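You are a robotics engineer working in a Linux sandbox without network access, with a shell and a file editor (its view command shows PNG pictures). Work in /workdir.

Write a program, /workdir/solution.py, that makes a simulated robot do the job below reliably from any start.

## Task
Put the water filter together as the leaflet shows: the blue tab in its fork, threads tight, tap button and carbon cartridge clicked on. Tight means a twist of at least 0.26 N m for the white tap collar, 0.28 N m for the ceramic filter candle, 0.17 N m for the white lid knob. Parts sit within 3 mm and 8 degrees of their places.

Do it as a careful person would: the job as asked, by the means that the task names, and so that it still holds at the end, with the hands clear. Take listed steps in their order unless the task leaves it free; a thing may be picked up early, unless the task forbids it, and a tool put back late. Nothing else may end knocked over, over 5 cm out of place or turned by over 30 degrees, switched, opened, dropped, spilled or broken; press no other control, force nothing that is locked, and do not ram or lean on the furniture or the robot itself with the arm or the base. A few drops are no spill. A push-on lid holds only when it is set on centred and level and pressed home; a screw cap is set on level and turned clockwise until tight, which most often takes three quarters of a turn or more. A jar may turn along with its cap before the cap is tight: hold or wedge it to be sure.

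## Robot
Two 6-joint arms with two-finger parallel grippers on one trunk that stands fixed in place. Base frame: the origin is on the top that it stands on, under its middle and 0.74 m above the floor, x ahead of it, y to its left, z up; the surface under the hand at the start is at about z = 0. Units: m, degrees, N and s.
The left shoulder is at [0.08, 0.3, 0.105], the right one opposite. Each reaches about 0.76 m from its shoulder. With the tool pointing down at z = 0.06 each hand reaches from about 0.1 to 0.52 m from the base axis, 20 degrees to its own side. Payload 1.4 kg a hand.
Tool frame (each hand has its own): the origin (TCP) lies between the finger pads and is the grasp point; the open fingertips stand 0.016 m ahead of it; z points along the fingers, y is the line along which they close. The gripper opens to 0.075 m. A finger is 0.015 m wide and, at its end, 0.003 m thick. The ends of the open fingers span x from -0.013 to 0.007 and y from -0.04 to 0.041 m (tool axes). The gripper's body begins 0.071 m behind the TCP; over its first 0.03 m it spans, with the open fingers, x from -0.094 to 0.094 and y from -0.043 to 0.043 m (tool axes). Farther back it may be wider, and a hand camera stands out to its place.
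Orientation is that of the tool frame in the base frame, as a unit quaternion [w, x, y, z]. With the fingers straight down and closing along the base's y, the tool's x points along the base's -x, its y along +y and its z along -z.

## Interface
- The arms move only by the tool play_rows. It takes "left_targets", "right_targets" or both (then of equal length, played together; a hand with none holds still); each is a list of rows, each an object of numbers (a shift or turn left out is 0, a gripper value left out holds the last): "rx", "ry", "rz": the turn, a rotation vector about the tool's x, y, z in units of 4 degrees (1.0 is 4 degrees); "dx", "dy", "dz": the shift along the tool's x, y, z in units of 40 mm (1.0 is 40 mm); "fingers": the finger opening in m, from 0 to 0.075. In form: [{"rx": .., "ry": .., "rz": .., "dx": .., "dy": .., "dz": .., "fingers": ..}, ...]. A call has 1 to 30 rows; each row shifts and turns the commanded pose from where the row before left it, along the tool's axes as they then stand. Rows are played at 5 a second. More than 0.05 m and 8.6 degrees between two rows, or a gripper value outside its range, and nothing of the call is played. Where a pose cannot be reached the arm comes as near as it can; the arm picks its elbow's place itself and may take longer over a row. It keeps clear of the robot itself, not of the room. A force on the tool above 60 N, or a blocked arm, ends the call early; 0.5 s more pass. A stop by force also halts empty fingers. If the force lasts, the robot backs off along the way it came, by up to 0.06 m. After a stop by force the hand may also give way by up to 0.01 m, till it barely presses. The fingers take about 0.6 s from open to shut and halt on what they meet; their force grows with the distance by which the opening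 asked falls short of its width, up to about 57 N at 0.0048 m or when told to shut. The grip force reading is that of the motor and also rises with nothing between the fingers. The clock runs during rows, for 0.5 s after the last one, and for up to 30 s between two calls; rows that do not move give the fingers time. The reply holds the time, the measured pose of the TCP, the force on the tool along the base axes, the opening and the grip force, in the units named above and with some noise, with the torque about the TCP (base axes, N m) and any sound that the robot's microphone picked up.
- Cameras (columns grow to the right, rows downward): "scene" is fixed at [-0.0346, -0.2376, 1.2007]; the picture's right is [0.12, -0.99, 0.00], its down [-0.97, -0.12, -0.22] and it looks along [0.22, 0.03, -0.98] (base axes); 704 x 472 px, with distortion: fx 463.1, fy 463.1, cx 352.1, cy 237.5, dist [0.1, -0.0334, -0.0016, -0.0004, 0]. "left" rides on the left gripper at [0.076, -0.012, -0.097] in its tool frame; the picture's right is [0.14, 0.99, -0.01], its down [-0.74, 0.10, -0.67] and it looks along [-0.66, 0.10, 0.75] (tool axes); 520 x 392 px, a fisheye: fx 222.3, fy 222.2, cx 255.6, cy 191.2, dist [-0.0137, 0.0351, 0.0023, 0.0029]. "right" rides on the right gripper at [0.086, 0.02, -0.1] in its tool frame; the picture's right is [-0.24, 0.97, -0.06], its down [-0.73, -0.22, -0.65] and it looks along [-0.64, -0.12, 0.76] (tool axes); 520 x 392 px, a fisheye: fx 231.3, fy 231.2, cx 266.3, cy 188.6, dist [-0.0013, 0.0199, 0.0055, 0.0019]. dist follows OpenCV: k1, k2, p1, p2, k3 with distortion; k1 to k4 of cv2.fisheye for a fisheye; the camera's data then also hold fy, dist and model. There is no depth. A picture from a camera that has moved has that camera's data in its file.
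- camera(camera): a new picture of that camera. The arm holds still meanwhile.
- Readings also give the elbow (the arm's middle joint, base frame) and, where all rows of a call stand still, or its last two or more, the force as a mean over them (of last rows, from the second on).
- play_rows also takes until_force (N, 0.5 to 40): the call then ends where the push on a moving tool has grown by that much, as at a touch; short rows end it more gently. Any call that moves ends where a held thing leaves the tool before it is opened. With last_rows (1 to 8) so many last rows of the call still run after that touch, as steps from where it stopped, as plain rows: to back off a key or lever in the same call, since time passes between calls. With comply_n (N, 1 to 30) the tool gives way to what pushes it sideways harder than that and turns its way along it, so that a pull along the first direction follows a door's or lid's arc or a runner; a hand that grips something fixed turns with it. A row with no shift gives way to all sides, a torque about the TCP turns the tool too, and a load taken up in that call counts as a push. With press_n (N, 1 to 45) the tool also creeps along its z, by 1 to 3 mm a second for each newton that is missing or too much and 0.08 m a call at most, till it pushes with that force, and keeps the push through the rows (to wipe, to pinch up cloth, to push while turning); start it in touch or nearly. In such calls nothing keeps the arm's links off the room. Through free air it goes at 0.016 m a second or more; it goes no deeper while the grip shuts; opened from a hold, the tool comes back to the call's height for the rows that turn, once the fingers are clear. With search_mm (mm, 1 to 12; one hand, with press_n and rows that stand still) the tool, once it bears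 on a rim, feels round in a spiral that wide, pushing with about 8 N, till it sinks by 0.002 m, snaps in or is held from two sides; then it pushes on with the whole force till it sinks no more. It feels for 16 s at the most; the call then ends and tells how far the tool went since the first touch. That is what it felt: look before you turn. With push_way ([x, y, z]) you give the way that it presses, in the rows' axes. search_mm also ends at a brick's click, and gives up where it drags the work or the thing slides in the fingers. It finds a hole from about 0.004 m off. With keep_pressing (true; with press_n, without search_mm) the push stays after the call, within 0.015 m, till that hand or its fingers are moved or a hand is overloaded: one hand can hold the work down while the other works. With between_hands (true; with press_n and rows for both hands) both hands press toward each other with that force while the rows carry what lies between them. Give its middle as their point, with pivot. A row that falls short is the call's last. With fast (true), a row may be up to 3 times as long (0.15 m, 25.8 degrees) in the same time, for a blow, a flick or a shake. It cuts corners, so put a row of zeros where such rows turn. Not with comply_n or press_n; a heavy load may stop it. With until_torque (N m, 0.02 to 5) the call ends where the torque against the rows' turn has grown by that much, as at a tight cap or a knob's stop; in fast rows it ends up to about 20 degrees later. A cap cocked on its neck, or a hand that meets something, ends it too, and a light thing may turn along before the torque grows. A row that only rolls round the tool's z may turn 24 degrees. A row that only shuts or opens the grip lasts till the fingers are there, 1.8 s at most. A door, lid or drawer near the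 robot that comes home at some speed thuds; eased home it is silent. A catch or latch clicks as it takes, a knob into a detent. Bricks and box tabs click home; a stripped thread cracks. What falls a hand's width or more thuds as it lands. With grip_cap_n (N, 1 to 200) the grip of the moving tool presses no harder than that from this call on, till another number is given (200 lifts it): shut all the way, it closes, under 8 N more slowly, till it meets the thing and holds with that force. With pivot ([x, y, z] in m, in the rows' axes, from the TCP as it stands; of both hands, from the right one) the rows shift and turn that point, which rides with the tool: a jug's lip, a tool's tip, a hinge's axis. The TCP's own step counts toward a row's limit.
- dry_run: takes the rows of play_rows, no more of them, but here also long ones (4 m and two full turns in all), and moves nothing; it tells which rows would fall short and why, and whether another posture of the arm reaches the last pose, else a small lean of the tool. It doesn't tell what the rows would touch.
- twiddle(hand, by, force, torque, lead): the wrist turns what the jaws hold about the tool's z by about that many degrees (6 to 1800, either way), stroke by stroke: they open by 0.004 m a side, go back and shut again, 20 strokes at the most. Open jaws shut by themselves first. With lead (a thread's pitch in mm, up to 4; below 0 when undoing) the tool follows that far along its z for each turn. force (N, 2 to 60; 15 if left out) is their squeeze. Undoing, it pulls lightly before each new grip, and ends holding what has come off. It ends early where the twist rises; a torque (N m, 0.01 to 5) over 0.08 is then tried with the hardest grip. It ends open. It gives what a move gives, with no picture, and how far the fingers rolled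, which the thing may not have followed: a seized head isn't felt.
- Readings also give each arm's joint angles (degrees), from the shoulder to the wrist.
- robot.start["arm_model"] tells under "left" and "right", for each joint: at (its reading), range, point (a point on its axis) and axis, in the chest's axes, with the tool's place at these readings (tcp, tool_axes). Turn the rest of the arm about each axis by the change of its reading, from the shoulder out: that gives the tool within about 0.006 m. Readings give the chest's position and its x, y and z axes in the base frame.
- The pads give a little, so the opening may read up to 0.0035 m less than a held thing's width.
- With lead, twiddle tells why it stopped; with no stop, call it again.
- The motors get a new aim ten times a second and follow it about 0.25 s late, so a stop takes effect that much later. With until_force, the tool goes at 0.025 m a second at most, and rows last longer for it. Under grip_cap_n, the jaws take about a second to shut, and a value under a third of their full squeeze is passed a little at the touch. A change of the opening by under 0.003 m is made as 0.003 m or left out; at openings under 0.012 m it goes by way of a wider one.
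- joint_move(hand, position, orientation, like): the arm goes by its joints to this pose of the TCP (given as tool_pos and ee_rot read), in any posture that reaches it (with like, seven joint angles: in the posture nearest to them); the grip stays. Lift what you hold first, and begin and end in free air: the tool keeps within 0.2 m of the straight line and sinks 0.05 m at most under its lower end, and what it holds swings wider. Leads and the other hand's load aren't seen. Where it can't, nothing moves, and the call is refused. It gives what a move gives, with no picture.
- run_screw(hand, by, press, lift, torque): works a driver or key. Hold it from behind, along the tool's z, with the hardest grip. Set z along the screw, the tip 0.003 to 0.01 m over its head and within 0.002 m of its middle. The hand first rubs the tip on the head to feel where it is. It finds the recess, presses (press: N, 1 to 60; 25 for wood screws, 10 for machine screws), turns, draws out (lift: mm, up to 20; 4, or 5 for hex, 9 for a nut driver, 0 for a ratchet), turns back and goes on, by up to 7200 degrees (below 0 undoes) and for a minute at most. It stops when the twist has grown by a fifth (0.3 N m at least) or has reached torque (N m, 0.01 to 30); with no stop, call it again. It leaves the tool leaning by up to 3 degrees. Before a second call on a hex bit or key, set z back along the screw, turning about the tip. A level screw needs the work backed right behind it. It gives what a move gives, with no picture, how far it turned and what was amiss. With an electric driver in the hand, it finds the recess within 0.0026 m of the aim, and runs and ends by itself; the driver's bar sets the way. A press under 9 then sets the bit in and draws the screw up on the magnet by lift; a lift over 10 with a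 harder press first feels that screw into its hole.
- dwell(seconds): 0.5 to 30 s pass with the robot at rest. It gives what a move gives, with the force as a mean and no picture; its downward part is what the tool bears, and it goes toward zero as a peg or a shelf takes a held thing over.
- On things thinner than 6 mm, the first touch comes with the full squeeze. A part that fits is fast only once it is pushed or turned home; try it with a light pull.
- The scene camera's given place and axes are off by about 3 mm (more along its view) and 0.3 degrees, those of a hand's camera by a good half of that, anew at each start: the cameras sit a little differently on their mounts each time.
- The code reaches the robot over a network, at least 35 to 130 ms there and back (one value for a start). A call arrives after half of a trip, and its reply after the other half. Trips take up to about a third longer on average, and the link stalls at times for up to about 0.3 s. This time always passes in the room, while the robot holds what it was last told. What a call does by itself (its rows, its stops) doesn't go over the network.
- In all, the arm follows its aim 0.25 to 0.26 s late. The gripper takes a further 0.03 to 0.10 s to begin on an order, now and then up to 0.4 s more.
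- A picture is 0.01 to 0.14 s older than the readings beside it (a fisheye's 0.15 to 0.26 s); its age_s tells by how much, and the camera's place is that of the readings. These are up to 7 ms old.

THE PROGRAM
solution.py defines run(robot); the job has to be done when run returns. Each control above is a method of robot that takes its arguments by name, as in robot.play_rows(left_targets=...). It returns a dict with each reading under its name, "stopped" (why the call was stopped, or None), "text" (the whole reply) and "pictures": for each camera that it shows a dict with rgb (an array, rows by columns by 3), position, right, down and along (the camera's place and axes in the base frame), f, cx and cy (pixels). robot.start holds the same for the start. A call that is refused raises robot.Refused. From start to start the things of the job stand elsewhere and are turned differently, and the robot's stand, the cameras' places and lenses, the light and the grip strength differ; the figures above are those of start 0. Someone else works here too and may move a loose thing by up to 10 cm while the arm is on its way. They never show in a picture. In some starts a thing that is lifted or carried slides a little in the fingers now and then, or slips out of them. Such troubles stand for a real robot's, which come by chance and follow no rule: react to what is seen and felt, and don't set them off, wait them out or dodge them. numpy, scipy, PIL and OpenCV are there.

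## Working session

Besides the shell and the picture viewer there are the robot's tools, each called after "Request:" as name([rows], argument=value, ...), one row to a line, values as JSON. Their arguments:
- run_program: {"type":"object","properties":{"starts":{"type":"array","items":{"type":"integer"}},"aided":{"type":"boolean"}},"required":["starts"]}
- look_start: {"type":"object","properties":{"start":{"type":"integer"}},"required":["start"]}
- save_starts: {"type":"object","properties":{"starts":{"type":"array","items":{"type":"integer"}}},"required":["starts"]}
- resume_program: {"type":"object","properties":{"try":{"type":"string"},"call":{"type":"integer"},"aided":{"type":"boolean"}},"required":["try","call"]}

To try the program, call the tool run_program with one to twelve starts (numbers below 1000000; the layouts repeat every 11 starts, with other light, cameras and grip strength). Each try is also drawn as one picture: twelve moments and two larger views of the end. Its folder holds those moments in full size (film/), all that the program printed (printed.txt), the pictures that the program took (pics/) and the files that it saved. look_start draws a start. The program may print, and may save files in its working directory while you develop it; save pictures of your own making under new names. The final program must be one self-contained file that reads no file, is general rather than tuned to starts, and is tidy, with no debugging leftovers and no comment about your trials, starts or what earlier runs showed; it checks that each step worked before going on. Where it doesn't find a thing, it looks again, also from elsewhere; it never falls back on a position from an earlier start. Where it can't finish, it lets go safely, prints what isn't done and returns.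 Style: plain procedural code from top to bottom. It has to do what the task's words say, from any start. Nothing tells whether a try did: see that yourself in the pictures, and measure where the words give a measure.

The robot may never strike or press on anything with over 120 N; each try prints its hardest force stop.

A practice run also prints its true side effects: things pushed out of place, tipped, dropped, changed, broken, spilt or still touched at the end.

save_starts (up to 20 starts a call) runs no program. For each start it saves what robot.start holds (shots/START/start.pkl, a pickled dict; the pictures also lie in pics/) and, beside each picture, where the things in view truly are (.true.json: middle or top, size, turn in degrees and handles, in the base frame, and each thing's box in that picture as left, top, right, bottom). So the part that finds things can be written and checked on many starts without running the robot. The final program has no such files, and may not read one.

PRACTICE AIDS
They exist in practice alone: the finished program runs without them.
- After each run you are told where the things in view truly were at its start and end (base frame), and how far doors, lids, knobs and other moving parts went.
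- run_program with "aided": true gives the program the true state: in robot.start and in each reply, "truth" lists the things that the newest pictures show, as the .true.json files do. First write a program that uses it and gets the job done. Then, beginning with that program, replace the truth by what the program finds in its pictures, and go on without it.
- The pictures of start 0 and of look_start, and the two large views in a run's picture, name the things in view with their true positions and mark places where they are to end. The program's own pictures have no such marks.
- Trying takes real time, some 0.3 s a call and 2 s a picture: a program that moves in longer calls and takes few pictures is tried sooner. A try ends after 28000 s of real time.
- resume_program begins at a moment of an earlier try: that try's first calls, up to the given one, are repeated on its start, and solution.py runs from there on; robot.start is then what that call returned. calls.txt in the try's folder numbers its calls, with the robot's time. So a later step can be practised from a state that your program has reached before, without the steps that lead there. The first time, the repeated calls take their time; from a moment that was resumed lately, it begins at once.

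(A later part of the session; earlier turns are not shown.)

```bash
cd /workdir && cat src/e_arm.py src/f_motion.py
```

```text
# ---------------------------------------------------------------- the arms and their errors
# The readings come from the motors, so the hands truly stand off them. A Kalman filter learns that
# from every fit of a thing. Its state, cell.errors, holds a block for each arm and some for the things.

DOWN = np.diag([-1.0, 1.0, -1.0, 1.0])
WRIST = shift(-44, 0, -166.3)
LOW = np.array([-148.0, -88, 2, -88, 2, -118])
HIGH = np.array([173.0, 118, 175, 88, 178, 118])
PLAY_DOUBT = [0.6, 0.6, 0.6, 0.2, 0.2, 0.2]
ARM_DOUBT = ([1, 1.5, 1.5, 2.5, 2, 2]  # joint zeros
             + [0.5, 0.5, 0.7]  # sag of the three pitch joints
             + [12, 12, 8, 0.7, 1.5, 0.3]  # the arm's foot
             + [1.5, 1.5, 1.5, 0.4, 0.4, 0.4]  # the tool on the wrist
             + PLAY_DOUBT)  # play, anew in each picture
# x, y and turn of the loose thing in view and of the filter's base; how a thing's size and lean seem in one picture
THING, BASE, LOOKS = (slice(2 * len(ARM_DOUBT) + k, 2 * len(ARM_DOUBT) + k + 3) for k in (0, 3, 6))
TABLE, SIZE = LOOKS.stop, LOOKS.stop + 1  # the table's height, and all things' size in percent


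def links(arm, joints):
    """The poses of the upper arm, the forearm, the wrist and the tool."""
    q = np.moveaxis(joints, -1, 0)
    upper = arm.foot @ spin("z", -arm.side * q[0]) @ shift(20, 0, 105) @ spin("y", q[1])
    fore = upper @ shift(z=264) @ spin("y", q[2] - 90)
    wrist = fore @ shift(245, 0, 60) @ spin("y", q[3] - 90)
    hand = wrist @ shift(z=-74) @ spin("x", arm.side * (q[4] - 90)) @ spin("z", arm.side * q[5])
    return upper, fore, wrist, hand @ DOWN @ inv(WRIST)


def joints_of(arm, tool):
    """The joint angles that give this tool pose, or each of a stack; nan where it is too far."""
    wrist = inv(arm.foot) @ tool @ WRIST @ DOWN
    heading = bearing(wrist[..., :3, 3])
    wrist = spin("z", -heading) @ wrist
    swing = np.degrees(np.arcsin(np.clip(-wrist[..., 1, 2], -1, 1)))
    pitch = np.arctan2(wrist[..., 0, 2], wrist[..., 2, 2])
    roll = bearing((spin("x", -swing) @ spin("y", -np.degrees(pitch)) @ wrist)[..., :3, 0])
    out, up = wrist[..., 0, 3] - 20 + 74 * np.sin(pitch), wrist[..., 2, 3] - 105 + 74 * np.cos(pitch)
    fore = np.hypot(245, 60)
    cosine = (out ** 2 + up ** 2 - 264 ** 2 - fore ** 2) / (2 * 264 * fore)
    bend = np.arccos(np.where(np.abs(cosine) < 1, cosine, np.nan))
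    shoulder = np.degrees(np.arctan2(out, up) - np.arctan2(fore * np.sin(bend), 264 + fore * np.cos(bend)))
    elbow = np.degrees(bend + np.arctan2(60, 245))
    return np.stack([-arm.side * heading, shoulder, elbow, np.degrees(pitch) + 180 - shoulder - elbow,
                     90 + arm.side * swing, arm.side * roll], -1)


def joint_margin(joints):
    return np.nan_to_num(np.minimum(joints - LOW, HIGH - joints).min(-1), nan=-99.0)


def joint_errors(errors, joints):
    sag = np.zeros(joints.shape)
    sag[..., 1:4] = errors[6:9] * np.sin(np.radians(np.cumsum(joints[..., 1:4], -1)))
    return errors[:6] + sag


def true_tool(arm, joints=None, errors=None):
    """Where the tool truly is at these joint readings (the present ones if none are given)."""
    joints = arm.joints if joints is None else joints
    errors = (cell.errors if errors is None else errors)[arm.block]
    tool = links(arm, joints + joint_errors(errors, joints))[3]
    return arm.foot @ nudge(errors[9:15]) @ inv(arm.foot) @ tool @ nudge(errors[15:21] + errors[21:27])


def joints_for(arm, tool):
    """The joint readings at which the tool truly has this pose."""
    errors = cell.errors[arm.block]
    joints = joints_of(arm, arm.foot @ inv(arm.foot @ nudge(errors[9:15])) @ tool
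                       @ inv(nudge(errors[15:21] + errors[21:27])))
    return joints - joint_errors(errors, joints - joint_errors(errors, joints))


def forget(part, doubts):
    """Starts this part of the filter's state anew, at zero."""
    cell.errors[part] = cell.doubt[part, :] = cell.doubt[:, part] = 0
    cell.doubt[part, part] = np.diag(np.square(doubts))


def loosen(part, doubts):
    cell.doubt[part, part] += np.diag(np.square(doubts))


def note(reply):
    """Takes over the readings of a reply."""
    cell.reply = reply
    cell.heard += str(reply.get("heard", ""))
    for arm in cell.arms:
        arm.read = shift(*np.array(reply[arm.name + "_tool_pos"]) * 1000)
        arm.read[:3, :3] = Rotation.from_quat(np.roll(reply[arm.name + "_ee_rot"], -1)).as_matrix()
        arm.joints = joints_of(arm, arm.read)
        arm.opening = reply[arm.name + "_opening"] * 1000
        arm.force = np.array(reply.get(arm.name + "_mean force", reply[arm.name + "_contact_force"]))
        arm.torque = np.array(reply[arm.name + "_wrist_torque"])


def set_up(robot):
    """The arms, their cameras' true places on the hands, and the filter."""
    count = len(ARM_DOUBT)
    cell.robot, cell.heard, cell.count = robot, "", 0
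    cell.things, cell.base, cell.watched, cell.size, cell.mistaken, cell.fitted = [], None, None, None, [], []
    cell.arms = [SimpleNamespace(name=name, side=side, foot=shift(60, 300 * side), load=None, calibrated=False,
                                 block=slice(i * count, (i + 1) * count))
                 for i, (name, side) in enumerate((("left", 1), ("right", -1)))]
    cell.errors = np.zeros(SIZE + 1)
    cell.doubt = np.diag(np.square(ARM_DOUBT * 2 + [0] * 9 + [5, 2.0]))
    note(robot.start)
    for arm in cell.arms:
        view = prepare(robot.start["pictures"][arm.name])
        fingers = match(view, finger_edges(arm.opening), arm.read, np.eye(6, 3) * 1.5)
        arm.bracket = inv(arm.read) @ view.pose
        arm.mount = inv(fingers.pose) @ view.pose if fingers.score > 0.5 else arm.bracket
        slopes = slopes_of(lambda errors: true_tool(arm, errors=errors)[:3, 3], cell.errors)
        gain = cell.doubt @ slopes.T @ inv(slopes @ cell.doubt @ slopes.T + 4.0 ** 2 * np.eye(3))
        cell.doubt -= gain @ slopes @ cell.doubt


# ---------------------------------------------------------------- keeping clear and moving

ROOM = 22.0  # more clearance than this counts no further
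UPPER_ARM, FOREARM = [box((-35, 35), (-40, 40), (-30, 300), 0)], [box((-35, 275), (-40, 40), (-30, 100), 0)]
WRIST_LINK = [box((-40, 35), (-35, 35), (-110, 0), 0)]
ARM_BALLS = [np.array([(x, 0, 60, 33) for x in (90, 130, 170, 210, 245)]), np.array([(0, 0, -40, 33)])]
STAND = [post(0, 0, 54, 50, -10), dict(box((-24, 24), (-24, 24), (0, 700)), clear=True)] + [
    body for y in (300, -300)
    for body in (post(64, y, 61, 112, -10), post(60, y, 46, 160), box((22, 102), (y - 106, y + 106), (-10, 57)))]


def arm_shape(arm):
    tool = true_tool(arm)
    parts = [placed(shape, pose) for shape, pose in zip((UPPER_ARM, FOREARM, WRIST_LINK), links(arm, arm.joints))]
    camera = box(*(arm.mount[:3, 3, None] + ((-65, 25), (-18, 18), (-25, 12))), 0)
    load = placed(arm.load.shape, arm.load.hold) if arm.load else []
    return sum(parts, placed(gripper_shape(arm.opening) + [camera] + load, tool))


def other(arm):
    return cell.arms[arm.side > 0]


def standing():
    return [thing for thing in cell.things if not any(thing is arm.load for arm in cell.arms)]


def obstacles(without=None):
    """Everything on the table as one shape."""
    return sum((placed(thing.shape, thing.pose) for thing in standing() if thing is not without), STAND + cell.clutter)


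def clearance(arm, joints, opening, around, carried=None):
    """For each set of joint angles, how near the arm and the points it carries come to the shape around."""
    tools = true_tool(arm, joints)
    groups = [(tools, gripper_balls(opening, arm.mount[:3, 3])), *zip(links(arm, joints)[1:3], ARM_BALLS)]
    if carried is not None:
        groups.append((tools, np.c_[carried, np.zeros(len(carried))]))
    points = np.concatenate([apply(poses, balls[:, :3]) for poses, balls in groups], 1)
    radii = np.concatenate([balls[:, 3] for _, balls in groups])
    over_table = points[..., 2] - cell.errors[TABLE] + 10 * (radii == 0)
    return np.minimum((np.minimum(distances(around, points), over_table) - radii).min(1), ROOM)


def skin(shape):
    """Points that outline a shape for keeping it clear of others."""
    spacing = max(8.0, shape[0]["high"][0] / 4)
    points = np.concatenate([outline(shape, np.array(eye), spacing / 1e4)[0] for eye in ((1e4, 0, 0), (0, 1e4, 0))])
    return points[np.unique(np.round(points / spacing * 1.5), axis=0, return_index=True)[1]]


def play(arm, rows, **options):
    """Plays the rows. Tells whether a force or torque ended them early."""
    for first in range(0, len(rows), 30):
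        try:
            note(cell.robot.play_rows(**{arm.name + "_targets": rows[first:first + 30]}, **options))
        except cell.robot.Refused as refusal:
            raise Trouble(f"a move was refused ({refusal})")
        if arm.load and "left the tool" in str(cell.reply["stopped"]):
            kind, arm.load = arm.load.kind, None
            raise Lost(f"the {kind} slipped out of the fingers")
        if cell.reply["stopped"]:
            return True
    return False


def rows_through(arm, joints, brisk=False):
    """Rows from the tool's reading through the poses of these joint readings; brisk ones skip some."""
    if joint_margin(joints).min() < -1:
        raise Trouble(f"the {arm.name} arm does not reach there")

    def length(a, b):
        step = offset_of(inv(a) @ b)
        return max(norm(step[:3]) / 47, norm(step[3:]) / 8.3)

    poses, here, rows = links(arm, joints)[3], arm.read, []
    for i, pose in enumerate(poses):
        if brisk and i + 1 < len(poses) and length(here, poses[i + 1]) < 1:
            continue
        step, count = offset_of(inv(here) @ pose), int(length(here, pose)) + 1
        for k in range(count):
            part = offset_of(inv(nudge(step * k / count)) @ nudge(step * (k + 1) / count))
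            rows.append(dict(zip(("dx", "dy", "dz", "rx", "ry", "rz"), (part / (40, 40, 40, 4, 4, 4)).tolist())))
        here = pose
    return rows


def line(start, goal, stride):
    """Poses on the straight way to goal, at most stride apart."""
    step = offset_of(inv(start) @ goal)
    count = int(max(norm(step[:3]) / stride, norm(step[3:]) / min(stride / 2, 6))) + 1
    return np.array([start @ nudge(step * k / count) for k in range(1, count + 1)])


def move(arm, goal, stride=15.0, rest=1, **options):
    """Moves the tool straight to goal, then rests for so many rows."""
    rows = rows_through(arm, joints_for(arm, line(true_tool(arm), goal, stride)))
    return play(arm, rows + [{"dx": 0.0}] * rest, **options)


def settle(arm, goal, within=0.5):
    """Moves to goal and corrects what the soft joints fell short by."""
    for _ in range(3):
        error = offset_of(inv(true_tool(arm)) @ goal)
        if norm(error[:3]) < within and norm(error[3:]) < 1:
            return
        move(arm, goal)


def rise(arm, height):
    """Straight up by this height, or as far as the arm gets. A hand that has pressed needs a second go."""
    goal = shift(z=height) @ true_tool(arm)
    for _ in range(2):
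        joints = joints_for(arm, line(true_tool(arm), goal, 15.0))
        joints = joints[np.cumprod(joint_margin(joints) > 0.5) > 0]
        if len(joints) and goal[2, 3] - true_tool(arm)[2, 3] > min(5, height / 2):
            play(arm, rows_through(arm, joints))


def set_fingers(arm, opening, rows=4, **options):
    play(arm, [{"fingers": float(np.clip(opening, 0, 75)) / 1000}] * rows, **options)


def way_to(arm, goal):
    """Joint readings along a free way to the goal's, by way of up to two points above its ends."""
    around = obstacles() + arm_shape(other(arm))
    carried = apply(arm.load.hold, skin(arm.load.shape)) if arm.load else None
    ends = np.array([arm.joints, goal])
    end_points, end_gaps = true_tool(arm, ends)[:, :3, 3], clearance(arm, ends, arm.opening, around, carried)

    def leg(a, b, stride=4):
        return np.linspace(a, b, int(np.abs(b - a) @ (1, 1, 0.7, 0.5, 0.4, 0.3) / stride) + 2)[1:]

    def spare(a, b):
        joints = leg(a, b)
        away = norm(true_tool(arm, joints)[:, None, :3, 3] - end_points)
        wanted = np.minimum((end_gaps - 2 + 0.15 * away).min(1), ROOM - 2)
        return (clearance(arm, joints, arm.opening, around, carried) - wanted).min()

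    rng, near = np.random.default_rng(0), [[end] for end in ends]
    tried = {}
    for scatter in (0, 0.4, 0.7, 1.0, 1.3, 1.3):
        for end, points in zip(ends, near):
            raised = end + scatter * rng.normal((0, -22, -8, 0, 0, 0), (8, 14, 18, 18, 8, 20), (6, 6))
            points += [q for q in np.clip(raised, LOW + 3, HIGH - 3) if scatter and spare(end, q) > 0]
        pairs = [(i, j) for i in range(len(near[0])) for j in range(len(near[1])) if (i, j) not in tried]
        pairs.sort(key=lambda p: norm(np.diff([ends[0], near[0][p[0]], near[1][p[1]], ends[1]], axis=0)).sum())
        for i, j in pairs[:14]:
            tried[i, j] = spare(near[0][i], near[1][j])
            if tried[i, j] > 0:
                corners = [ends[0], near[0][i], near[1][j], ends[1]]
                return np.concatenate([leg(a, b, 1) for a, b in zip(corners, corners[1:])])
    raise Trouble(f"no free way for the {arm.name} arm")


def travel(arm, goal, opening=None):
    """Takes the tool through free air to the goal pose; an empty hand takes on this opening there."""
    joints = joints_for(arm, goal)
    if joint_margin(joints) < 0:
        raise Trouble(f"the {arm.name} arm does not reach there")
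    rest = {"dx": 0.0} if opening is None else {"fingers": min(opening, 75) / 1000}
    stopped = play(arm, rows_through(arm, way_to(arm, joints), brisk=True) + [rest] * 2)
    if stopped or norm(true_tool(arm)[:3, 3] - goal[:3, 3]) > 20:
        raise Trouble(f"the {arm.name} arm was stopped on its way")


def tool_at(point, heading, tilt):
    """The tool pose at a point, with level jaws; the fingers lean from straight down toward the heading."""
    return shift(*point) @ spin("z", heading) @ spin("y", -tilt) @ DOWN


def park(arm):
    """Takes the arm high and to its own side."""
    goal = arm.foot @ spin("z", 55 * arm.side) @ tool_at((290, 0, 260), 0, 40)
    if norm(true_tool(arm)[:3, 3] - goal[:3, 3]) > 30:
        travel(arm, goal)
```

```bash
cd /workdir && cat src/g_look.py src/h_scene.py
```

```text
# ---------------------------------------------------------------- looking with a hand's camera

LEAST, GOOD = 0.3, 0.5  # the agreement of a thing's edges at which it counts as seen, and as well seen


def snap(arm):
    """A view from the hand's camera, placed where the filter expects it."""
    view = prepare(cell.robot.camera(camera=arm.name)["pictures"][arm.name])
    view.arm, view.joints = arm, joints_of(arm, view.pose @ inv(arm.bracket))
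    forget(slice(arm.block.stop - 6, arm.block.stop), PLAY_DOUBT)
    view.pose = true_tool(arm, view.joints) @ arm.mount
    return view


def screen_for(view, thing):
    """What may hide the thing from the view: the hands, their loads and the other things."""
    arm, tool = view.arm, view.pose @ inv(view.arm.mount)
    screen = placed(gripper_shape(arm.opening), tool) + arm_shape(other(arm))
    if arm.load and arm.load is not thing:
        screen += placed(arm.load.shape, tool @ arm.load.hold)
    return sum((placed(it.shape, it.pose) for it in standing() if it is not thing and norm((it.pose - tool)[:3, 3]) < 400), screen)


def watch(thing, doubt):
    """Makes a loose thing the one in view, its place known only to within doubt."""
    cell.watched = thing
    forget(THING, [doubt, doubt, doubt * (1.0 if thing.lying else 0.6)])


def corrected(thing, change):
    """The thing's pose after this change of the filter's state."""
    x, y, turn = change[BASE] if thing is cell.base else change[THING] * (thing is cell.watched)
    place = thing.pose[:3, 3]
    return (shift(*place + (x, y, change[TABLE])) @ spin("z", turn) @ shift(*-place) @ thing.pose
            @ grow(1 + change[SIZE] / 100))


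def best_fit(view, thing, pose, spreads):
    """Fits the thing with wider and wider spreads, till one fits well. Gives the fit and its spread's number."""
    screen, best, most = screen_for(view, thing), (None, None), 0.0
    for number, spread in enumerate(spreads):
        found = fit(view, thing.face, pose, spread, screen)
        merit = found.score - 0.007 * found.values @ found.values - 0.07 * number
        if found.score > LEAST + 0.05 * number and merit > max(most, LEAST - 0.1):
            best, most = (found, number), merit
        if most > GOOD - 0.04:
            break
    return best


def locate(view, thing):
    """Fits a thing that rests on the table, and lets the filter learn from it. Gives the fit, or None."""
    forget(LOOKS, np.array([20, 30, 30]) / thing.face[0]["high"][0])
    arm, before = view.arm, cell.errors.copy()

    def seen(camera, where):
        return grow(1 / size_of(where)) @ inv(camera) @ where

    def expected(errors):
        size, *leans = errors[LOOKS]
        where = corrected(thing, errors - before) @ nudge([0, 0, 0, *leans, 0]) @ grow(1 + size / 100)
        return seen(true_tool(arm, view.joints, errors) @ arm.mount, where)

    back, place = inv(expected(before)), BASE if thing is cell.base else THING
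    slopes = slopes_of(lambda errors: offset_of(back @ expected(errors)), before)
    slacks = [np.array([1, 1, 0.5]) * slack for slack in ((0, 4, 14) if thing is cell.base else (0, 14))]
    spreads = [np.linalg.cholesky(slopes @ cell.doubt @ slopes.T + slopes[:, place] * slack ** 2 @ slopes[:, place].T)
               for slack in slacks]
    found, number = best_fit(view, thing, thing.pose, spreads)
    if not found:
        return None
    loosen(place, slacks[number])
    gain = cell.doubt @ slopes.T @ inv(spreads[number].T)
    measured = offset_of(back @ seen(view.pose, found.pose))
    for _ in range(3):
        missing = measured - offset_of(back @ expected(cell.errors))
        cell.errors = cell.errors + gain @ np.linalg.solve(spreads[number], missing)
    cell.doubt = cell.doubt - gain @ (np.eye(6) - found.doubt) @ gain.T
    view.pose = true_tool(arm, view.joints) @ arm.mount
    change = cell.errors - before
    growth = grow(1 + change[SIZE] / 100)
    cell.size *= growth[0, 0]
    for it in cell.things:
        it.pose, it.hold, it.grasped = corrected(it, change), it.hold @ growth, it.grasped @ growth
    return found


def see_base(arm):
    """Takes a picture and finds the filter in it. Gives the view."""
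    view = snap(arm)
    if not locate(view, cell.base):
        raise Lost("the filter's base is not where it was seen")
    return view


def check_hold(view):
    """Fits the hand's load and notes how it sits in the fingers; it may have slid since it was grasped."""
    arm, thing = view.arm, view.arm.load
    tool = view.pose @ inv(arm.mount)
    axes, grip = thing.grasped[:3, :3].T / size_of(thing.grasped), apply(inv(thing.grasped), (0, 0, 6))
    ray = grip - apply(inv(thing.grasped), arm.mount[:3, 3])
    seeming = np.r_[ray * 0.25 / thing.face[0]["high"][0], 0, 0, 0]
    spreads = []
    for slide in (1.0, 3.5):
        turns = axes * (1.0, 2.5 * slide, 1.0)
        spreads.append(np.c_[np.block([[axes * (1.2 * slide, 0.6, 1.2 * slide), np.cross(grip, np.radians(turns.T)).T],
                                       [np.zeros((3, 3)), turns]]), seeming])
    found, number = best_fit(view, thing, tool @ thing.grasped, spreads)
    if found:
        thing.hold = thing.grasped @ nudge(spreads[number][:, :6] @ found.values[:6])
        thing.grasped = thing.hold if number else thing.grasped
    return found


def new_thing(kind, pose, lying=False):
    """shape: all its bodies; face: those that it is recognised by; hold: its pose in the tool's axes while held."""
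    cell.count += 1
    return SimpleNamespace(number=cell.count, kind=kind, shape=SHAPES[kind], face=SHAPES[kind], pose=pose, lying=lying,
                           hold=np.eye(4), grasped=np.eye(4), stopovers=0)


def calibrate(arm):
    """Looks at the base from several sides, so that the filter knows the arm's errors there."""
    park(other(arm))
    for swing, tilt, back, side in ((0, 35, 50, 0), (30, 20, 70, 50), (-35, 45, 40, -50), (0, 50, 130, 0), (0, 25, 20, 0)):
        middle = cell.base.pose[:3, 3]
        heading = bearing(middle - arm.foot[:3, 3]) + swing * arm.side
        back += max(norm(middle - arm.foot[:3, 3]) - 520, 0)
        point = apply(shift(*middle) @ spin("z", heading), (-back, side * arm.side, 185))
        goals = np.array([tool_at(point, heading, tilt + more) for more in (0, 10, 20, 30)])
        good = merits(arm, goals, (0,), arm.opening, obstacles()) > 12
        if good.any():
            travel(arm, goals[good][0])
            see_base(arm)
    arm.calibrated = True


# ---------------------------------------------------------------- finding the things on the table

# Colours against the table's: brightness, red against blue, green, and roughness; and how far each may be off.
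PLAIN = np.array([(-0.05, -0.01, 0.0, 0), (0.3, 0.08, 0.04, 9)])
WHITE = np.array([(0.2, 0.03, 0.0, 0), (0.22, 0.07, 0.04, 9)])
GREY = np.array([(-0.53, -0.07, 0.0, 0), (0.28, 0.09, 0.04, 9)])
MOTTLED = np.array([(-0.65, -0.04, 0.0, 0.42), (0.7, 0.1, 0.04, 0.12)])
BLACK = np.array([(-1.25, -0.12, 0.0, 0), (0.3, 0.12, 0.05, 9)])
HOLE = np.array([(-1.6, -0.2, 0.0, 0), (0.55, 0.3, 0.12, 9)])
BLUE = np.array([(-0.47, -0.96, -0.06, 0), (0.35, 0.25, 0.12, 9)])
MESH = np.array([(-0.42, -0.44, -0.03, 0), (0.4, 0.2, 0.06, 9)])
GLASS = np.array([(-0.15, -0.15, 0.01, 0), (0.25, 0.12, 0.05, 9)])
RED = np.array([(-0.55, 0.42, -0.12, 0), (0.3, 0.22, 0.07, 9)])
CLAY = np.array([(0.12, 0.27, 0.02, 0), (0.25, 0.1, 0.04, 9)])
# For each kind: how many there are, the least agreement of its edges and of its colours, its circles
# (radius, height) that show from above, and circles of colour. The kinds that are hardest to mistake come first.
MARKS = {
    "lid": (1, 0.4, 0.45, [(86.8, 10)], [(35, 18, BLUE), (72, 14, BLUE)]),
    "deck": (1, 0.35, 0.6, [(79.9, 18.4), (87, 10)], [(25, 18.4, WHITE), (65, 18.4, WHITE)]),
    "base": (1, 0.42, 0.5, [(84.1, 44.9), (32, 51.3), (83.8, 120.3)], [(82, 85, GLASS)]),
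    "tank": (1, 0.42, 0.5, [(83.4, 116.4), (83.4, 0)], [(82, 58, GLASS)]),
    "sleeve": (3, 0.5, 0.65, [(22.9, 69), (20.2, 69)], [(7, 69, HOLE), (21.5, 69, MESH)]),
    "washer": (3, 0.6, 0.65, [(16.8, 3), (5.9, 3)], [(11.5, 4.5, BLACK), (1, 2, GREY), (24, 0, PLAIN)]),
    "seal": (1, 0.45, 0.65, [(14.9, 3), (10.8, 3)], [(12.8, 4.6, RED), (22, 0, PLAIN)]),
    "button": (1, 0.65, 0.65, [(13.4, 14.6)], [(2, 18, BLUE), (8, 17, BLUE), (28, 0, PLAIN)]),
    "candle": (3, 0.3, 0.55, [], [(4, 37, CLAY), (14, 28, CLAY), (58, 0, PLAIN)]),
    "collar": (1, 0.65, 0.65, [(15.8, 20.3), (5.2, 20.3)], [(11, 20.3, WHITE), (1, 20.3, HOLE)]),
    "mineral": (1, 0.55, 0.65, [(27.3, 30.6), (12.4, 38)], [(20, 30.6, WHITE), (5, 39.3, WHITE)]),
    "knob": (1, 0.6, 0.65, [(17.3, 24.8)], [(2, 28.5, WHITE), (7, 28, WHITE), (12, 27, WHITE), (34, 0, PLAIN)]),
    "carbon": (1, 0.22, 0.6, [(26.8, 28.4)], [(8, 29.6, MOTTLED), (20, 29.6, MOTTLED), (40, 20, PLAIN)]),
    "spindle": (1, 0.2, 0.65, [(9.3, 38)], [(0, 14, GREY), (0, 26, GREY), (5, 38, GREY), (0, 52, GREY), (19, 30, PLAIN)]),
}
LYING = shift(z=18.7) @ spin("y", 90) @ shift(z=-44)  # a candle on its side


def silhouette(view, shape, margin=2):
    """The pixels that the shape covers."""
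    mask = np.zeros_like(view.valid)
    for body in shape:
        points = apply(inv(view.pose) @ body["pose"], body["points"])
        if points[:, 2].min() > 5:
            cv2.fillConvexPoly(mask, cv2.convexHull(to_pixels(view, points).clip(-999, 1999).astype(np.int32)), 1)
    return ndimage.binary_dilation(mask, iterations=margin)


def cover(view, shape):
    """Leaves out what the shape hides."""
    view.valid[silhouette(view, [body for body in shape if not body["clear"]])] = 0
    view.field *= view.valid[..., None]


def from_above(view, image, height=0):
    """The image laid on the table's map, as if all in it were at this height."""
    height = 4 * round(height / 4)
    if height not in view.levels:
        view.levels[height] = to_pixels(view, apply(inv(view.pose), MAP + (height + cell.errors[TABLE]) * UP))
    return sample(image, view.levels[height])


def overview(view):
    """Readies a view for searching: leaves out the robot and takes the colours against the table's."""
    view.levels = {}
    cover(view, arm_shape(cell.arms[0]) + arm_shape(cell.arms[1]) + STAND)
    worktop = (from_above(view, view.valid) > 0) & (np.abs(MAP[..., :2] - (320, 0)) < (300, 650)).all(-1)
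    columns, rows = view.levels[0][worktop][::7].T.astype(int)
    v, u = (np.indices(view.valid.shape).T - (rows.mean(), columns.mean())).T.clip(-0.55 * view.f, 0.55 * view.f) / view.f
    terms, shades = np.stack([u * 0 + 1, u, v, u * u, u * v, v * v], -1), np.log(view.rgb + 0.02)
    factors = np.r_[[np.median(shades[rows, columns], 0)], np.zeros((5, 3))]
    for within in (0.3, 0.2, 0.15, 0.1):
        plain = np.abs(shades[rows, columns] - terms[rows, columns] @ factors - within / 4).max(1) < within
        some = terms[rows[plain], columns[plain]]
        factors = np.linalg.solve(some.T @ some + np.diag([1e-6, 1, 1, 3, 3, 3]), some.T @ shades[rows[plain], columns[plain]])
    rgb = view.rgb / np.exp(terms @ factors)
    grey = rgb.mean(2) + 0.15
    bright = np.log(grey - 0.05) - 0.08
    rough = np.sqrt(np.abs(ndimage.gaussian_filter(bright ** 2, 2.5) - ndimage.gaussian_filter(bright, 2.5) ** 2))
    view.tone = np.float32(np.stack([bright, (rgb[..., 0] - rgb[..., 2]) / grey, (rgb[..., 1] - rgb.mean(2)) / grey, rough], -1))
    sharp = gradients(np.float32(rgb))[0] > 0.07 ** 2
    view.busy = sharp | (np.abs(ndimage.gaussian_filter(view.tone[..., :3], (1, 1, 0)) - (-0.3, -0.03, 0)) > (0.5, 0.15, 0.07)).any(-1)
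    return view


def like(tones, valid, colour):
    """How well the tones agree with the colour, from 0 to 1."""
    return np.float32(np.where(valid, np.exp(-0.25 * (((tones - colour[0]) / colour[1]) ** 2).sum(-1)), 0.4))


def ring_means(image, radius):
    """The image's mean on a circle round each place of the map; of an edge field, what runs along the circle."""
    count = int(radius / PITCH) + 3
    offsets = PITCH * (np.arange(-count, count + 1)[:, None] * 1j + np.arange(-count, count + 1))
    ring = np.exp(-0.5 * ((np.abs(offsets) - radius) / 1.2) ** 2)
    if image.ndim == 2:
        return cv2.filter2D(image, -1, ring / ring.sum())
    kernel = ring / ring.sum() * np.exp(2j * np.angle(offsets))
    return cv2.filter2D(image[..., 0], -1, kernel.real) + cv2.filter2D(image[..., 1], -1, kernel.imag)


def likeness(view, kind, size):
    """For each place of the map, how much it looks like a thing of this kind."""
    rings, colours = MARKS[kind][3:]
    edges = [ring_means(edge_field(from_above(view, view.image, z), from_above(view, view.valid, z), view.noise), r * size)
             for r, z in rings]
    shades = [ring_means(from_above(view, like(view.tone, view.valid, colour), z), r * size) for r, z, colour in colours]
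    return 1.5 * np.abs(np.prod(shades, 0)) ** (1 / len(shades)) + sum(edges) / max(len(edges), 1)


def colour_match(view, kind, pose):
    """How well the colours agree with a thing of this kind at the pose, or at each of a stack."""
    marks = [(circle(radius, height, 12), colour) for radius, height, colour in MARKS[kind][4]]
    if kind == "candle":
        marks = [(np.array([(-10, y, z) for y in across for z in along]), colour) for across, along, colour
                 in (((-11, 0, 11), (20, 32, 44, 56, 68), CLAY), ((-7, 7), (7, 84), WHITE))]
    if kind == "deck":
        marks.append((circle(5, 12, 4) + (99, 0, 0), BLUE))
    spots = [(to_pixels(view, apply(inv(view.pose) @ pose, points)), colour) for points, colour in marks]
    shades = [like(sample(view.tone, at), sample(view.valid, at), colour).mean(-1) for at, colour in spots]
    return np.prod(shades, 0) ** (1 / len(shades))


def candidates(view, kind):
    """The places that look most like a thing of this kind: each the agreement of edges and colours, and the pose."""
    shape, alike, found = SHAPES[kind], likeness(view, kind, cell.size), []
    best = alike.max()
    while len(found) < 5 and alike.max() > best - 0.6:
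        place = MAP[np.unravel_index(alike.argmax(), alike.shape)]
        alike[norm(MAP - place) < 1.3 * shape[0]["high"][0] + 12] = -9
        poses = shift(*place + cell.errors[TABLE] * UP) @ spin("z", np.arange(0.0, 360.0, 5.0)) @ grow(cell.size)
        spread = np.eye(6)[:, (0, 1, 5)] * (2.5, 2.5, 3)
        if kind == "candle":
            poses = np.concatenate([shift(x, y) @ poses[:36] for x in range(-18, 19, 4) for y in range(-18, 19, 4)])
            pose = poses[colour_match(view, kind, poses @ LYING).argmax()]
            poses, spread = pose @ spin("z", np.array([0, 180])) @ LYING, np.eye(6)[:, (1, 2, 3)] * (3, 4, 5)
        elif kind == "deck":
            poses = poses[[colour_match(view, kind, poses).argmax()]]
        elif kind == "base":
            poses = poses[np.argsort([agreement(view, visible_edges(view, shape[2:], pose, []), pose) for pose in poses])[-3:]]
        else:
            poses, spread = poses[:1], spread[:, :2]
        fitted = max((fit(view, shape, pose, spread, []) for pose in poses), key=lambda fitted: fitted.score)
        found.append((fitted.score, colour_match(view, kind, fitted.pose), fitted.pose))
    return found


def size_seen(views):
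    """The size of the parts against their shapes, from the large round ones."""
    sizes = np.arange(0.82, 1.13, 0.02)
    merits = [sum(likeness(view, kind, size).max() for kind in ("lid", "tank") for view in views) for size in sizes]
    return np.average(sizes, weights=np.exp(15 / len(views) * (np.array(merits) - max(merits))))


def footprint(thing):
    radius = 18 if thing.lying else thing.shape[0]["high"][0]
    return apply(thing.pose, (0, 0, 44 * thing.lying))[:2], radius * size_of(thing.pose)


def find_thing(views, kind):
    """The likeliest further thing of this kind that shows in the views, or None."""
    found = sorted((each for view in views for each in candidates(view, kind)), key=lambda each: -each[0] - each[1])
    for score, colour, pose in found:
        thing = new_thing(kind, pose, kind == "candle")
        middle, radius = footprint(thing)
        taken = standing() + [it for it in cell.mistaken if it.kind == kind]
        apart = all(norm(middle - footprint(it)[0]) > 0.8 * (radius + footprint(it)[1]) for it in taken)
        if score > MARKS[kind][1] and colour > MARKS[kind][2] and apart and distances(cell.clutter[1:], np.r_[middle, 0]) > 0:
            return thing


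def missing(kind):
    return MARKS[kind][0] - cell.fitted.count(kind) - sum(it.kind == kind for it in cell.things)


def find_things(views):
    """Adds the missing things that show in the views, and maps what else stands on the table."""
    cell.size, cell.clutter = cell.size or size_seen(views[-1:]), []
    for thing in standing():
        cover(views[-1], placed(thing.shape, thing.pose))
    for kinds in (list(MARKS)[:4], list(MARKS)[4:]):
        for kind in kinds:
            while missing(kind) > 0 and (thing := find_thing(views, kind)):
                cell.things.append(thing)
                for view in views:
                    cover(view, placed(thing.shape, thing.pose))
        map_clutter(views)


def map_clutter(views):
    """Maps what is not bare table in any view that shows it: low things, and large bright ones that stand tall."""
    def morphed(area, operation, width):
        disc = cv2.getStructuringElement(cv2.MORPH_ELLIPSE, (int(width / PITCH) | 1,) * 2)
        return cv2.morphologyEx(np.uint8(area), operation, disc) > 0

    known = sum((placed(thing.shape, thing.pose) for thing in standing()), [])
    seen, bare, bright = (np.zeros(MAP.shape[:2], bool) for _ in range(3))
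    for view in views:
        shows = from_above(view, view.valid * ~silhouette(view, known, 4)) > 0
        busy = shows & (from_above(view, np.uint8(view.busy)) > 0)
        bright |= busy & (from_above(view, view.tone)[..., 0] > 0)
        seen, bare = seen | shows, bare | shows & ~morphed(busy, cv2.MORPH_CLOSE, 18)
    low = morphed(morphed(seen & ~bare, cv2.MORPH_OPEN, 16), cv2.MORPH_ERODE, 6)
    tall = morphed(bright & ~bare & (MAP[..., 0] > 450), cv2.MORPH_CLOSE, 60)
    tall &= morphed(morphed(tall, cv2.MORPH_OPEN, 110), cv2.MORPH_DILATE, 50)
    cell.clutter = [heap(low, 45), heap(tall, 290, 0.2)]
    cell.bare = ~low & ~tall & (from_above(views[0], np.ones_like(views[0].valid)) > 0)


def scene_view():
    picture = cell.robot.camera(camera="scene")["pictures"]["scene"]
    return overview(prepare(picture))


def survey(kinds, views=()):
    """Finds all things anew, with the arms swung aside; looks again from elsewhere while one of these kinds is missing."""
    views = list(views)
    for heading, out, height in ((105, 270, 250), (135, 400, 260), (35, 270, 250)):
        for arm in cell.arms:
            if heading > 105:
                travel(arm, arm.foot @ spin("z", heading * arm.side) @ tool_at((270, 0, 250), 0, 40))
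            travel(arm, arm.foot @ spin("z", heading * arm.side) @ tool_at((out, 0, height), 0, 40))
        views.append(scene_view())
        if heading == 105:
            cell.things = [arm.load for arm in cell.arms if arm.load] + ([cell.base] if cell.fitted else [])
            if cell.fitted:
                find_base(views[-1])
        find_things(views)
        if not any(missing(kind) for kind in kinds):
            break
    if not cell.fitted:
        cell.base = next((thing for thing in cell.things if thing.kind == "base"), None)
        forget(BASE, [8, 8, 2])


def find_base(view):
    """Finds the partly built filter again if it has been moved."""
    base = cell.base
    near, far = (fit(view, base.shape, base.pose, np.eye(6)[:, (0, 1, 5)] * spread, []) for spread in ((7, 7, 1), (45, 45, 8)))
    if far.score > near.score + 0.08:
        base.pose = far.pose
        forget(BASE, [8, 8, 2])
```

```bash
cd /workdir && cat src/i_plan.py src/j_hands.py
```

```text
# ---------------------------------------------------------------- choosing an arm and a grasp

def part(seat, rim, rests, height, depth, width, tilts, squeeze, aside=0.0):
    """seat: its height in the filter; rim: the height that it has to clear on its way down; rests: how far above
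    its seat it may stay before it is pushed or screwed home. The fingers pinch it at this height, depth beyond the
    tool's point, where it has this width, with this squeeze; tilts: the hand's least, best and greatest tilt."""
    return SimpleNamespace(seat=seat, rim=rim, rests=rests, height=height, depth=depth, width=width, squeeze=squeeze,
                           tilts=np.arange(tilts[0], tilts[2] + 1.0, 4), tilt=tilts[1], aside=aside)


PARTS = {
    "seal": part(71.5, 88.7, 14, 3.4, 13, 29.8, (0, 20, 40), 0),
    "spindle": part(53.2, 88.7, 0, 50, 8, 9.6, (0, 20, 52), 25),
    "collar": part(77.8, 113.4, 19, 11, 10, 31.6, (0, 20, 40), 40),
    "button": part(104, 113.4, 4, 8, 10, 26.8, (0, 20, 40), 40),
    "mineral": part(46.5, 51.3, 0, 36, 11, 24.8, (-8, 10, 32), 30),
    "carbon": part(76.6, 85.8, 7, 18, 7, 53.6, (-8, 10, 32), 40),
    "deck": part(112.9, 127.5, 0, 33, 6, 16.8, (12, 30, 60), 57),
    "washer": part(132.2, 150.6, 0, 3.4, 13, 33.6, (8, 25, 44), 8),
    "candle": part(138, 150.6, 6, 55, 4, 37.4, (58, 64, 86), 40),
    "candle's top": part(138, 231, 0, 90, 8, 28.4, (32, 45, 68), 57),
    "sleeve": part(131.3, 231, 0, 55, 6, 45.8, (32, 45, 68), 8),
    "tank": part(125.2, 231, 0, 107, 7, 2.1, (36, 55, 72), 57, 82.3),
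    "lid": part(234.7, 241.6, 0, 29, 10, 23, (24, 40, 60), 57),
    "knob": part(269.8, 281.2, 8, 21, 8, 34.6, (28, 45, 60), 40),
}
TURNS = np.arange(-180.0, 180.0, 10.0)
ROLLS = np.array([0.0, -12, 12, -24, 24])  # the turns of a grasp round a candle that lies
HOVER = 36.0  # the hand looks at a thing from this far above its grasp


def grasp_of(kind, pose, turn, tilt, way=0):
    """The tool pose for this grasp; a stack of them for an array of turns.
    way: how the hand is turned against a candle that lies; 180 takes the other side of the tank's wall."""
    spec, lying = PARTS[kind], lean(pose) > 45
    pinch = pose @ shift(z=spec.height) @ spin("x", 0 if spec.aside else way) @ spin("z", turn)
    pinch = pinch @ shift(y=-spec.aside if way else spec.aside) @ grow(1 / size_of(pose))
    hand = pinch @ spin("y", -tilt) @ DOWN @ shift(-0.35 * spec.depth * np.clip(tilt / 15, -1, 1), 0, -spec.depth)
    hand[..., :3, 3] -= lying * np.abs(turn)[..., None] / 3.2 * hand[..., :3, 2]
    return hand


def open_width(kind, way=0):
    return min(PARTS[kind].width * cell.size + (30 if way % 180 else 16), 75.0)


def merits(arm, tools, lifts, opening, around):
    """How good each tool pose is, reached from so far above; -inf where it does not do."""
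    joints = np.array([joints_for(arm, shift(z=lift) @ tools) for lift in lifts])
    margin = joint_margin(joints).min(0)
    able, gap = margin > 2, np.full(margin.shape, ROOM)
    for level in joints:
        if able.any():
            gap[able] = np.minimum(gap[able], clearance(arm, level[able], opening, around))
            able &= gap > 1.5
    merit = np.minimum(gap, 12) + 0.6 * np.minimum(margin, 14) - 0.025 * norm(joints[0, ..., 4:] - (90, 0))
    return np.where(able, merit, -np.inf)


def stroke_merits(merit):
    """For each turn (last axis), how good the clockwise stroke that begins there is, and how far it can go."""
    following = np.minimum.accumulate([np.roll(merit, k, -1) for k in range(13)])
    worth = np.moveaxis(following, 0, -1)[..., 3:] + 1.2 * np.arange(3, 13) - 12
    return worth.max(-1), 10.0 * (worth.argmax(-1) + 3)


def grasps(thing, pose, lifts, tilts, ways, turns):
    """The merits of the grasps of the thing at this pose, by arm, way, tilt and turn."""
    around, found = obstacles(thing), []
    for way in ways:
        tools = np.array([grasp_of(thing.kind, pose, turns, tilt, way) for tilt in tilts])
        found.append([merits(arm, tools, lifts, open_width(thing.kind, way), around) - 5 * bool(way % 180) for arm in cell.arms])
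    return np.swapaxes(found, 0, 1) - 0.15 * np.abs(turns) * (lean(pose) > 45)


def planner(thing, known, seated):
    """A function that gives the best plan to carry the thing with one grasp between the known pose and another.
    With seated, the known pose is the thing's seat and ends the way; else it is where the way begins."""
    spec = PARTS[thing.kind]
    tilts = spec.tilts if seated else np.arange(46.0, 127, 6) if thing.lying else np.arange(-32.0, 65, 4)
    ways = (0, 180) if spec.aside else (0, 180, 24, -24, 156, 204) if thing.lying and not seated else (0,)
    pick_turns, put_turns = ROLLS if thing.lying else TURNS, ROLLS[:1] if thing.lying and not seated else TURNS
    top = (spec.rim - spec.seat) * cell.size + 14
    at_known = grasps(thing, known, *(((3, top / 2, top), tilts, ways, put_turns) if seated else
                                      ((0, HOVER), tilts, ways, pick_turns)))
    at_known, strokes = stroke_merits(at_known) if seated and thing.kind in TWISTS else (at_known, None)
    able = at_known > -np.inf
    some = np.ix_((0, 1), able.any((0, 2, 3)), able.any((0, 1, 3)))
    ways, tilts, at_known = np.array(ways)[some[1].ravel()], tilts[some[2].ravel()], at_known[some]

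    def plan(pose):
        at_pose = grasps(thing, pose, (0, HOVER), tilts, ways, pick_turns if seated else put_turns)
        picks, puts = (at_pose, at_known) if seated else (at_known, at_pose)
        pick, put = picks[..., :, None], puts[..., None, :]
        merit = np.minimum(pick, put) + 0.2 * pick + 0.5 * put - 0.12 * np.abs(tilts - spec.tilt)[:, None, None]
        if thing.kind == "deck":
            merit = np.where(np.eye(len(TURNS), dtype=bool), merit, -np.inf)
        arm, way, tilt, i, j = np.unravel_index(merit.argmax(), merit.shape)
        if merit.max() > -np.inf:
            return SimpleNamespace(arm=cell.arms[arm], way=ways[way], tilt=tilts[tilt], pick=pick_turns[i], put=put_turns[j],
                                   stroke=strokes is not None and strokes[some][arm, way, tilt, j], merit=merit.max())

    return plan if able.any() else lambda pose: None


def free_places(thing):
    """Poses on the bare table where the thing could be set down between the arms, the likeliest first."""
    radius = (50 if thing.lying else 100 if thing.kind == "deck" else thing.shape[0]["high"][0]) * cell.size
    bare = cv2.distanceTransform(np.uint8(cell.bare), cv2.DIST_L2, 5)[::10, ::10] * PITCH
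    places = MAP[::10, ::10] + cell.errors[TABLE] * UP
    others = [it for it in cell.things if it is not thing]
    gaps = [norm(places[..., :2] - footprint(it)[0]) - footprint(it)[1] - 30 * (it.lying or it is cell.base) for it in others]
    room = np.min([bare] + gaps + [distances(STAND, places + 20 * UP, 200.0)], 0) - radius
    reach = np.max([norm(places - arm.foot[:3, 3]) for arm in cell.arms], 0)
    merit = np.where((room > 14) & (places[..., 0] > 120), np.minimum(room, 60) - 0.3 * reach, -np.inf)
    while merit.max() > -np.inf:
        place = places[np.unravel_index(merit.argmax(), merit.shape)]
        merit[norm(places - place) < 55] = -np.inf
        for turn in range(0, 360, 45) if thing.lying or thing.kind == "deck" else (0,):
            yield shift(*place) @ spin("z", turn) @ grow(cell.size) @ (LYING if thing.lying else np.eye(4))


def stopovers(thing, to_seat):
    """Ways to the seat by a place where the thing is set down: each its merit, the thing, the first plan and that place."""
    from_here, best = planner(thing, thing.pose, False), -np.inf
    for count, pose in enumerate(free_places(thing)):
        first = from_here(pose)
        second = first and to_seat(pose)
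        if second:
            merit = 0.6 * min(first.merit, second.merit) + 0.2 * (first.merit + second.merit) - 8
            best = max(best, merit)
            yield merit, thing, first, pose
        if count > 200 or best + count / 6 > 20:
            break


def next_carry(kind, goal):
    """The best next move of a part of this kind toward the goal: the thing, the plan and the stopover if it needs one."""
    loose = [(thing, planner(thing, goal, True)) for thing in cell.things if thing.kind == kind]
    ways = [(plan.merit, thing, plan, None) for thing, to_seat in loose if (plan := to_seat(thing.pose))]
    if not any(way[0] > 15 for way in ways):
        ways += [way for thing, to_seat in loose if thing.stopovers < 2 for way in stopovers(thing, to_seat)]
    if not ways:
        raise Trouble(f"no hand can bring the {kind} to its place")
    return max(ways, key=lambda way: way[0])[1:]


def best_hand(tools, tilts, lifts, opening, strokes):
    """The best arm, tilt and turn for work at the tool poses tools(turn, tilt), and how far it can turn from there."""
    found = []
    for arm in cell.arms:
        near = norm(true_tool(arm)[:3, 3] - tools(0, tilts[0])[:3, 3]) < 120
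        merit = merits(arm, np.array([tools(TURNS, tilt) for tilt in tilts]), lifts, opening, obstacles())
        merit, stroke = stroke_merits(merit) if strokes else (merit, np.zeros(merit.shape))
        merit += 5 * near - 0.1 * np.abs(np.array(tilts) - 20)[:, None]
        i, j = np.unravel_index(merit.argmax(), merit.shape)
        found.append((merit[i, j], arm, tilts[i], TURNS[j], stroke[i, j]))
    best = max(found, key=lambda each: each[0])
    if best[0] == -np.inf:
        raise Trouble("no hand gets there")
    return best[1:]


def seat_of(kind, stud=0):
    """Where a part belongs, in the base's axes."""
    if kind in ("seal", "spindle", "collar", "button"):
        return shift(0, TAP_Y, PARTS[kind].seat)
    if kind in ("washer", "candle", "sleeve"):
        return shift(*STUDS[stud], PARTS[kind].seat)
    return shift(z=PARTS[kind].seat)


# ---------------------------------------------------------------- picking up and setting down

def push_way(arm, way=-UP):
    """This direction of the room in the axes of the arm's rows."""
    here, there = links(arm, joints_for(arm, np.array([shift(*way * step) @ true_tool(arm) for step in (0, 10)])))[3]
    step = (inv(here) @ there)[:3, 3]
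    return (step / norm(step)).tolist()


def press(arm, force, rows=5, way=-UP, **options):
    """Pushes with this force. Gives how far the hand sank."""
    before = true_tool(arm)[2, 3]
    play(arm, [{"dx": 0.0}] * rows, press_n=force, push_way=push_way(arm, way), **options)
    return before - true_tool(arm)[2, 3]


def lower(arm, goal, force=4):
    """Lets the hand down gently to the goal's height, or till it rests. Gives how far above the goal it ends."""
    for _ in range(6):
        left = true_tool(arm)[2, 3] - goal[2, 3]
        rows = int(np.clip(left / 2 + 3, 4, 30))
        sunk = press(arm, force, rows)
        if left - sunk < 0.5 or sunk < 0.2 * rows:
            break
    return true_tool(arm)[2, 3] - goal[2, 3]


def grip(arm, kind, squeeze, askew=False):
    """Shuts the fingers on a part; with no squeeze, only a little beyond its width."""
    width = PARTS[kind].width * cell.size
    if squeeze:
        set_fingers(arm, 0, 5, grip_cap_n=squeeze)
    else:
        set_fingers(arm, width - 1.0, 3, grip_cap_n=200)
    if not width - 6 < arm.opening < width + (22 if askew else 4):
        raise Trouble(f"the fingers missed the {kind}")


def go_above(thing, plan):
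    """Takes the hand above its grasp, by eye. Tells whether the thing lies as the plan took it to."""
    arm, planned = plan.arm, thing.pose

    def above(height):
        return shift(z=height) @ grasp_of(thing.kind, thing.pose, plan.pick, plan.tilt, plan.way)

    park(other(arm))
    travel(arm, above(HOVER), open_width(thing.kind, plan.way))
    watch(thing, 8)
    for _ in range(4):
        if not locate(snap(arm), thing):
            cell.mistaken.append(thing)
            raise Lost(f"the {thing.kind} is not where it was seen")
        off = offset_of(inv(planned) @ thing.pose)
        if norm(off[:3]) > (16 if plan.merit > 20 else 6) or norm(off[3:]) > 8:
            return False
        if norm(true_tool(arm)[:2, 3] - above(0)[:2, 3]) < 4:
            break
        move(arm, above(HOVER * 0.8))
    return True


def take(thing, plan):
    """Goes down on the thing from above it, grips it and lifts it."""
    arm, spec = plan.arm, PARTS[thing.kind]
    grasp = grasp_of(thing.kind, thing.pose, plan.pick, plan.tilt, plan.way)
    thin = spec.height < 5
    move(arm, shift(z=4 * thin) @ grasp, 8.0)
    settle(arm, shift(z=4 * thin) @ grasp, 0.8)
    off = offset_of(inv(true_tool(arm)) @ shift(z=4 * thin) @ grasp)
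    if thin:
        lower(arm, grasp, 3)
    thing.hold = nudge(off * (1, 0, 1 - thin, 0, 1, 0)) @ inv(grasp) @ thing.pose @ spin("z", plan.pick)
    thing.grasped = thing.hold = thing.hold @ spin("z", -plan.pick * (thing.kind == "deck"))
    grip(arm, thing.kind, spec.squeeze, plan.way % 180)
    arm.load = thing
    rise(arm, HOVER)


def let_go(arm, height=HOVER):
    set_fingers(arm, arm.opening + 13, 3)
    arm.load = None
    rise(arm, height)


def set_down(arm, pose, turn):
    """Sets the load down on the table at this pose, with the hand at this turn round it."""
    thing = arm.load
    for _ in range(2):
        goal = pose @ spin("z", turn * (thing.kind != "deck")) @ inv(thing.hold)
        travel(arm, shift(z=25) @ goal)
        before = thing.hold
        check_hold(snap(arm))
        if norm(offset_of(inv(before) @ thing.hold)) < 4:
            break
    lower(arm, shift(z=-5) @ goal)
    thing.pose, thing.stopovers = pose, thing.stopovers + 1
    let_go(arm)
    watch(thing, 12 if thing.lying else 3)
    locate(snap(arm), thing)


def fetch(kind, goal):
    """Picks up a part of this kind so that it can be put at the goal, by way of a stopover if need be."""
    for _ in range(8):
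        if not any(thing.kind == kind for thing in cell.things):
            raise Lost(f"no {kind} is to be seen")
        thing, plan, stopover = next_carry(kind, goal)
        if stopover is None and not plan.arm.calibrated:
            calibrate(plan.arm)
        if go_above(thing, plan):
            take(thing, plan)
            if stopover is None:
                return plan
            set_down(plan.arm, stopover, plan.put)
    raise Trouble(f"the {kind} cannot be picked up")
```

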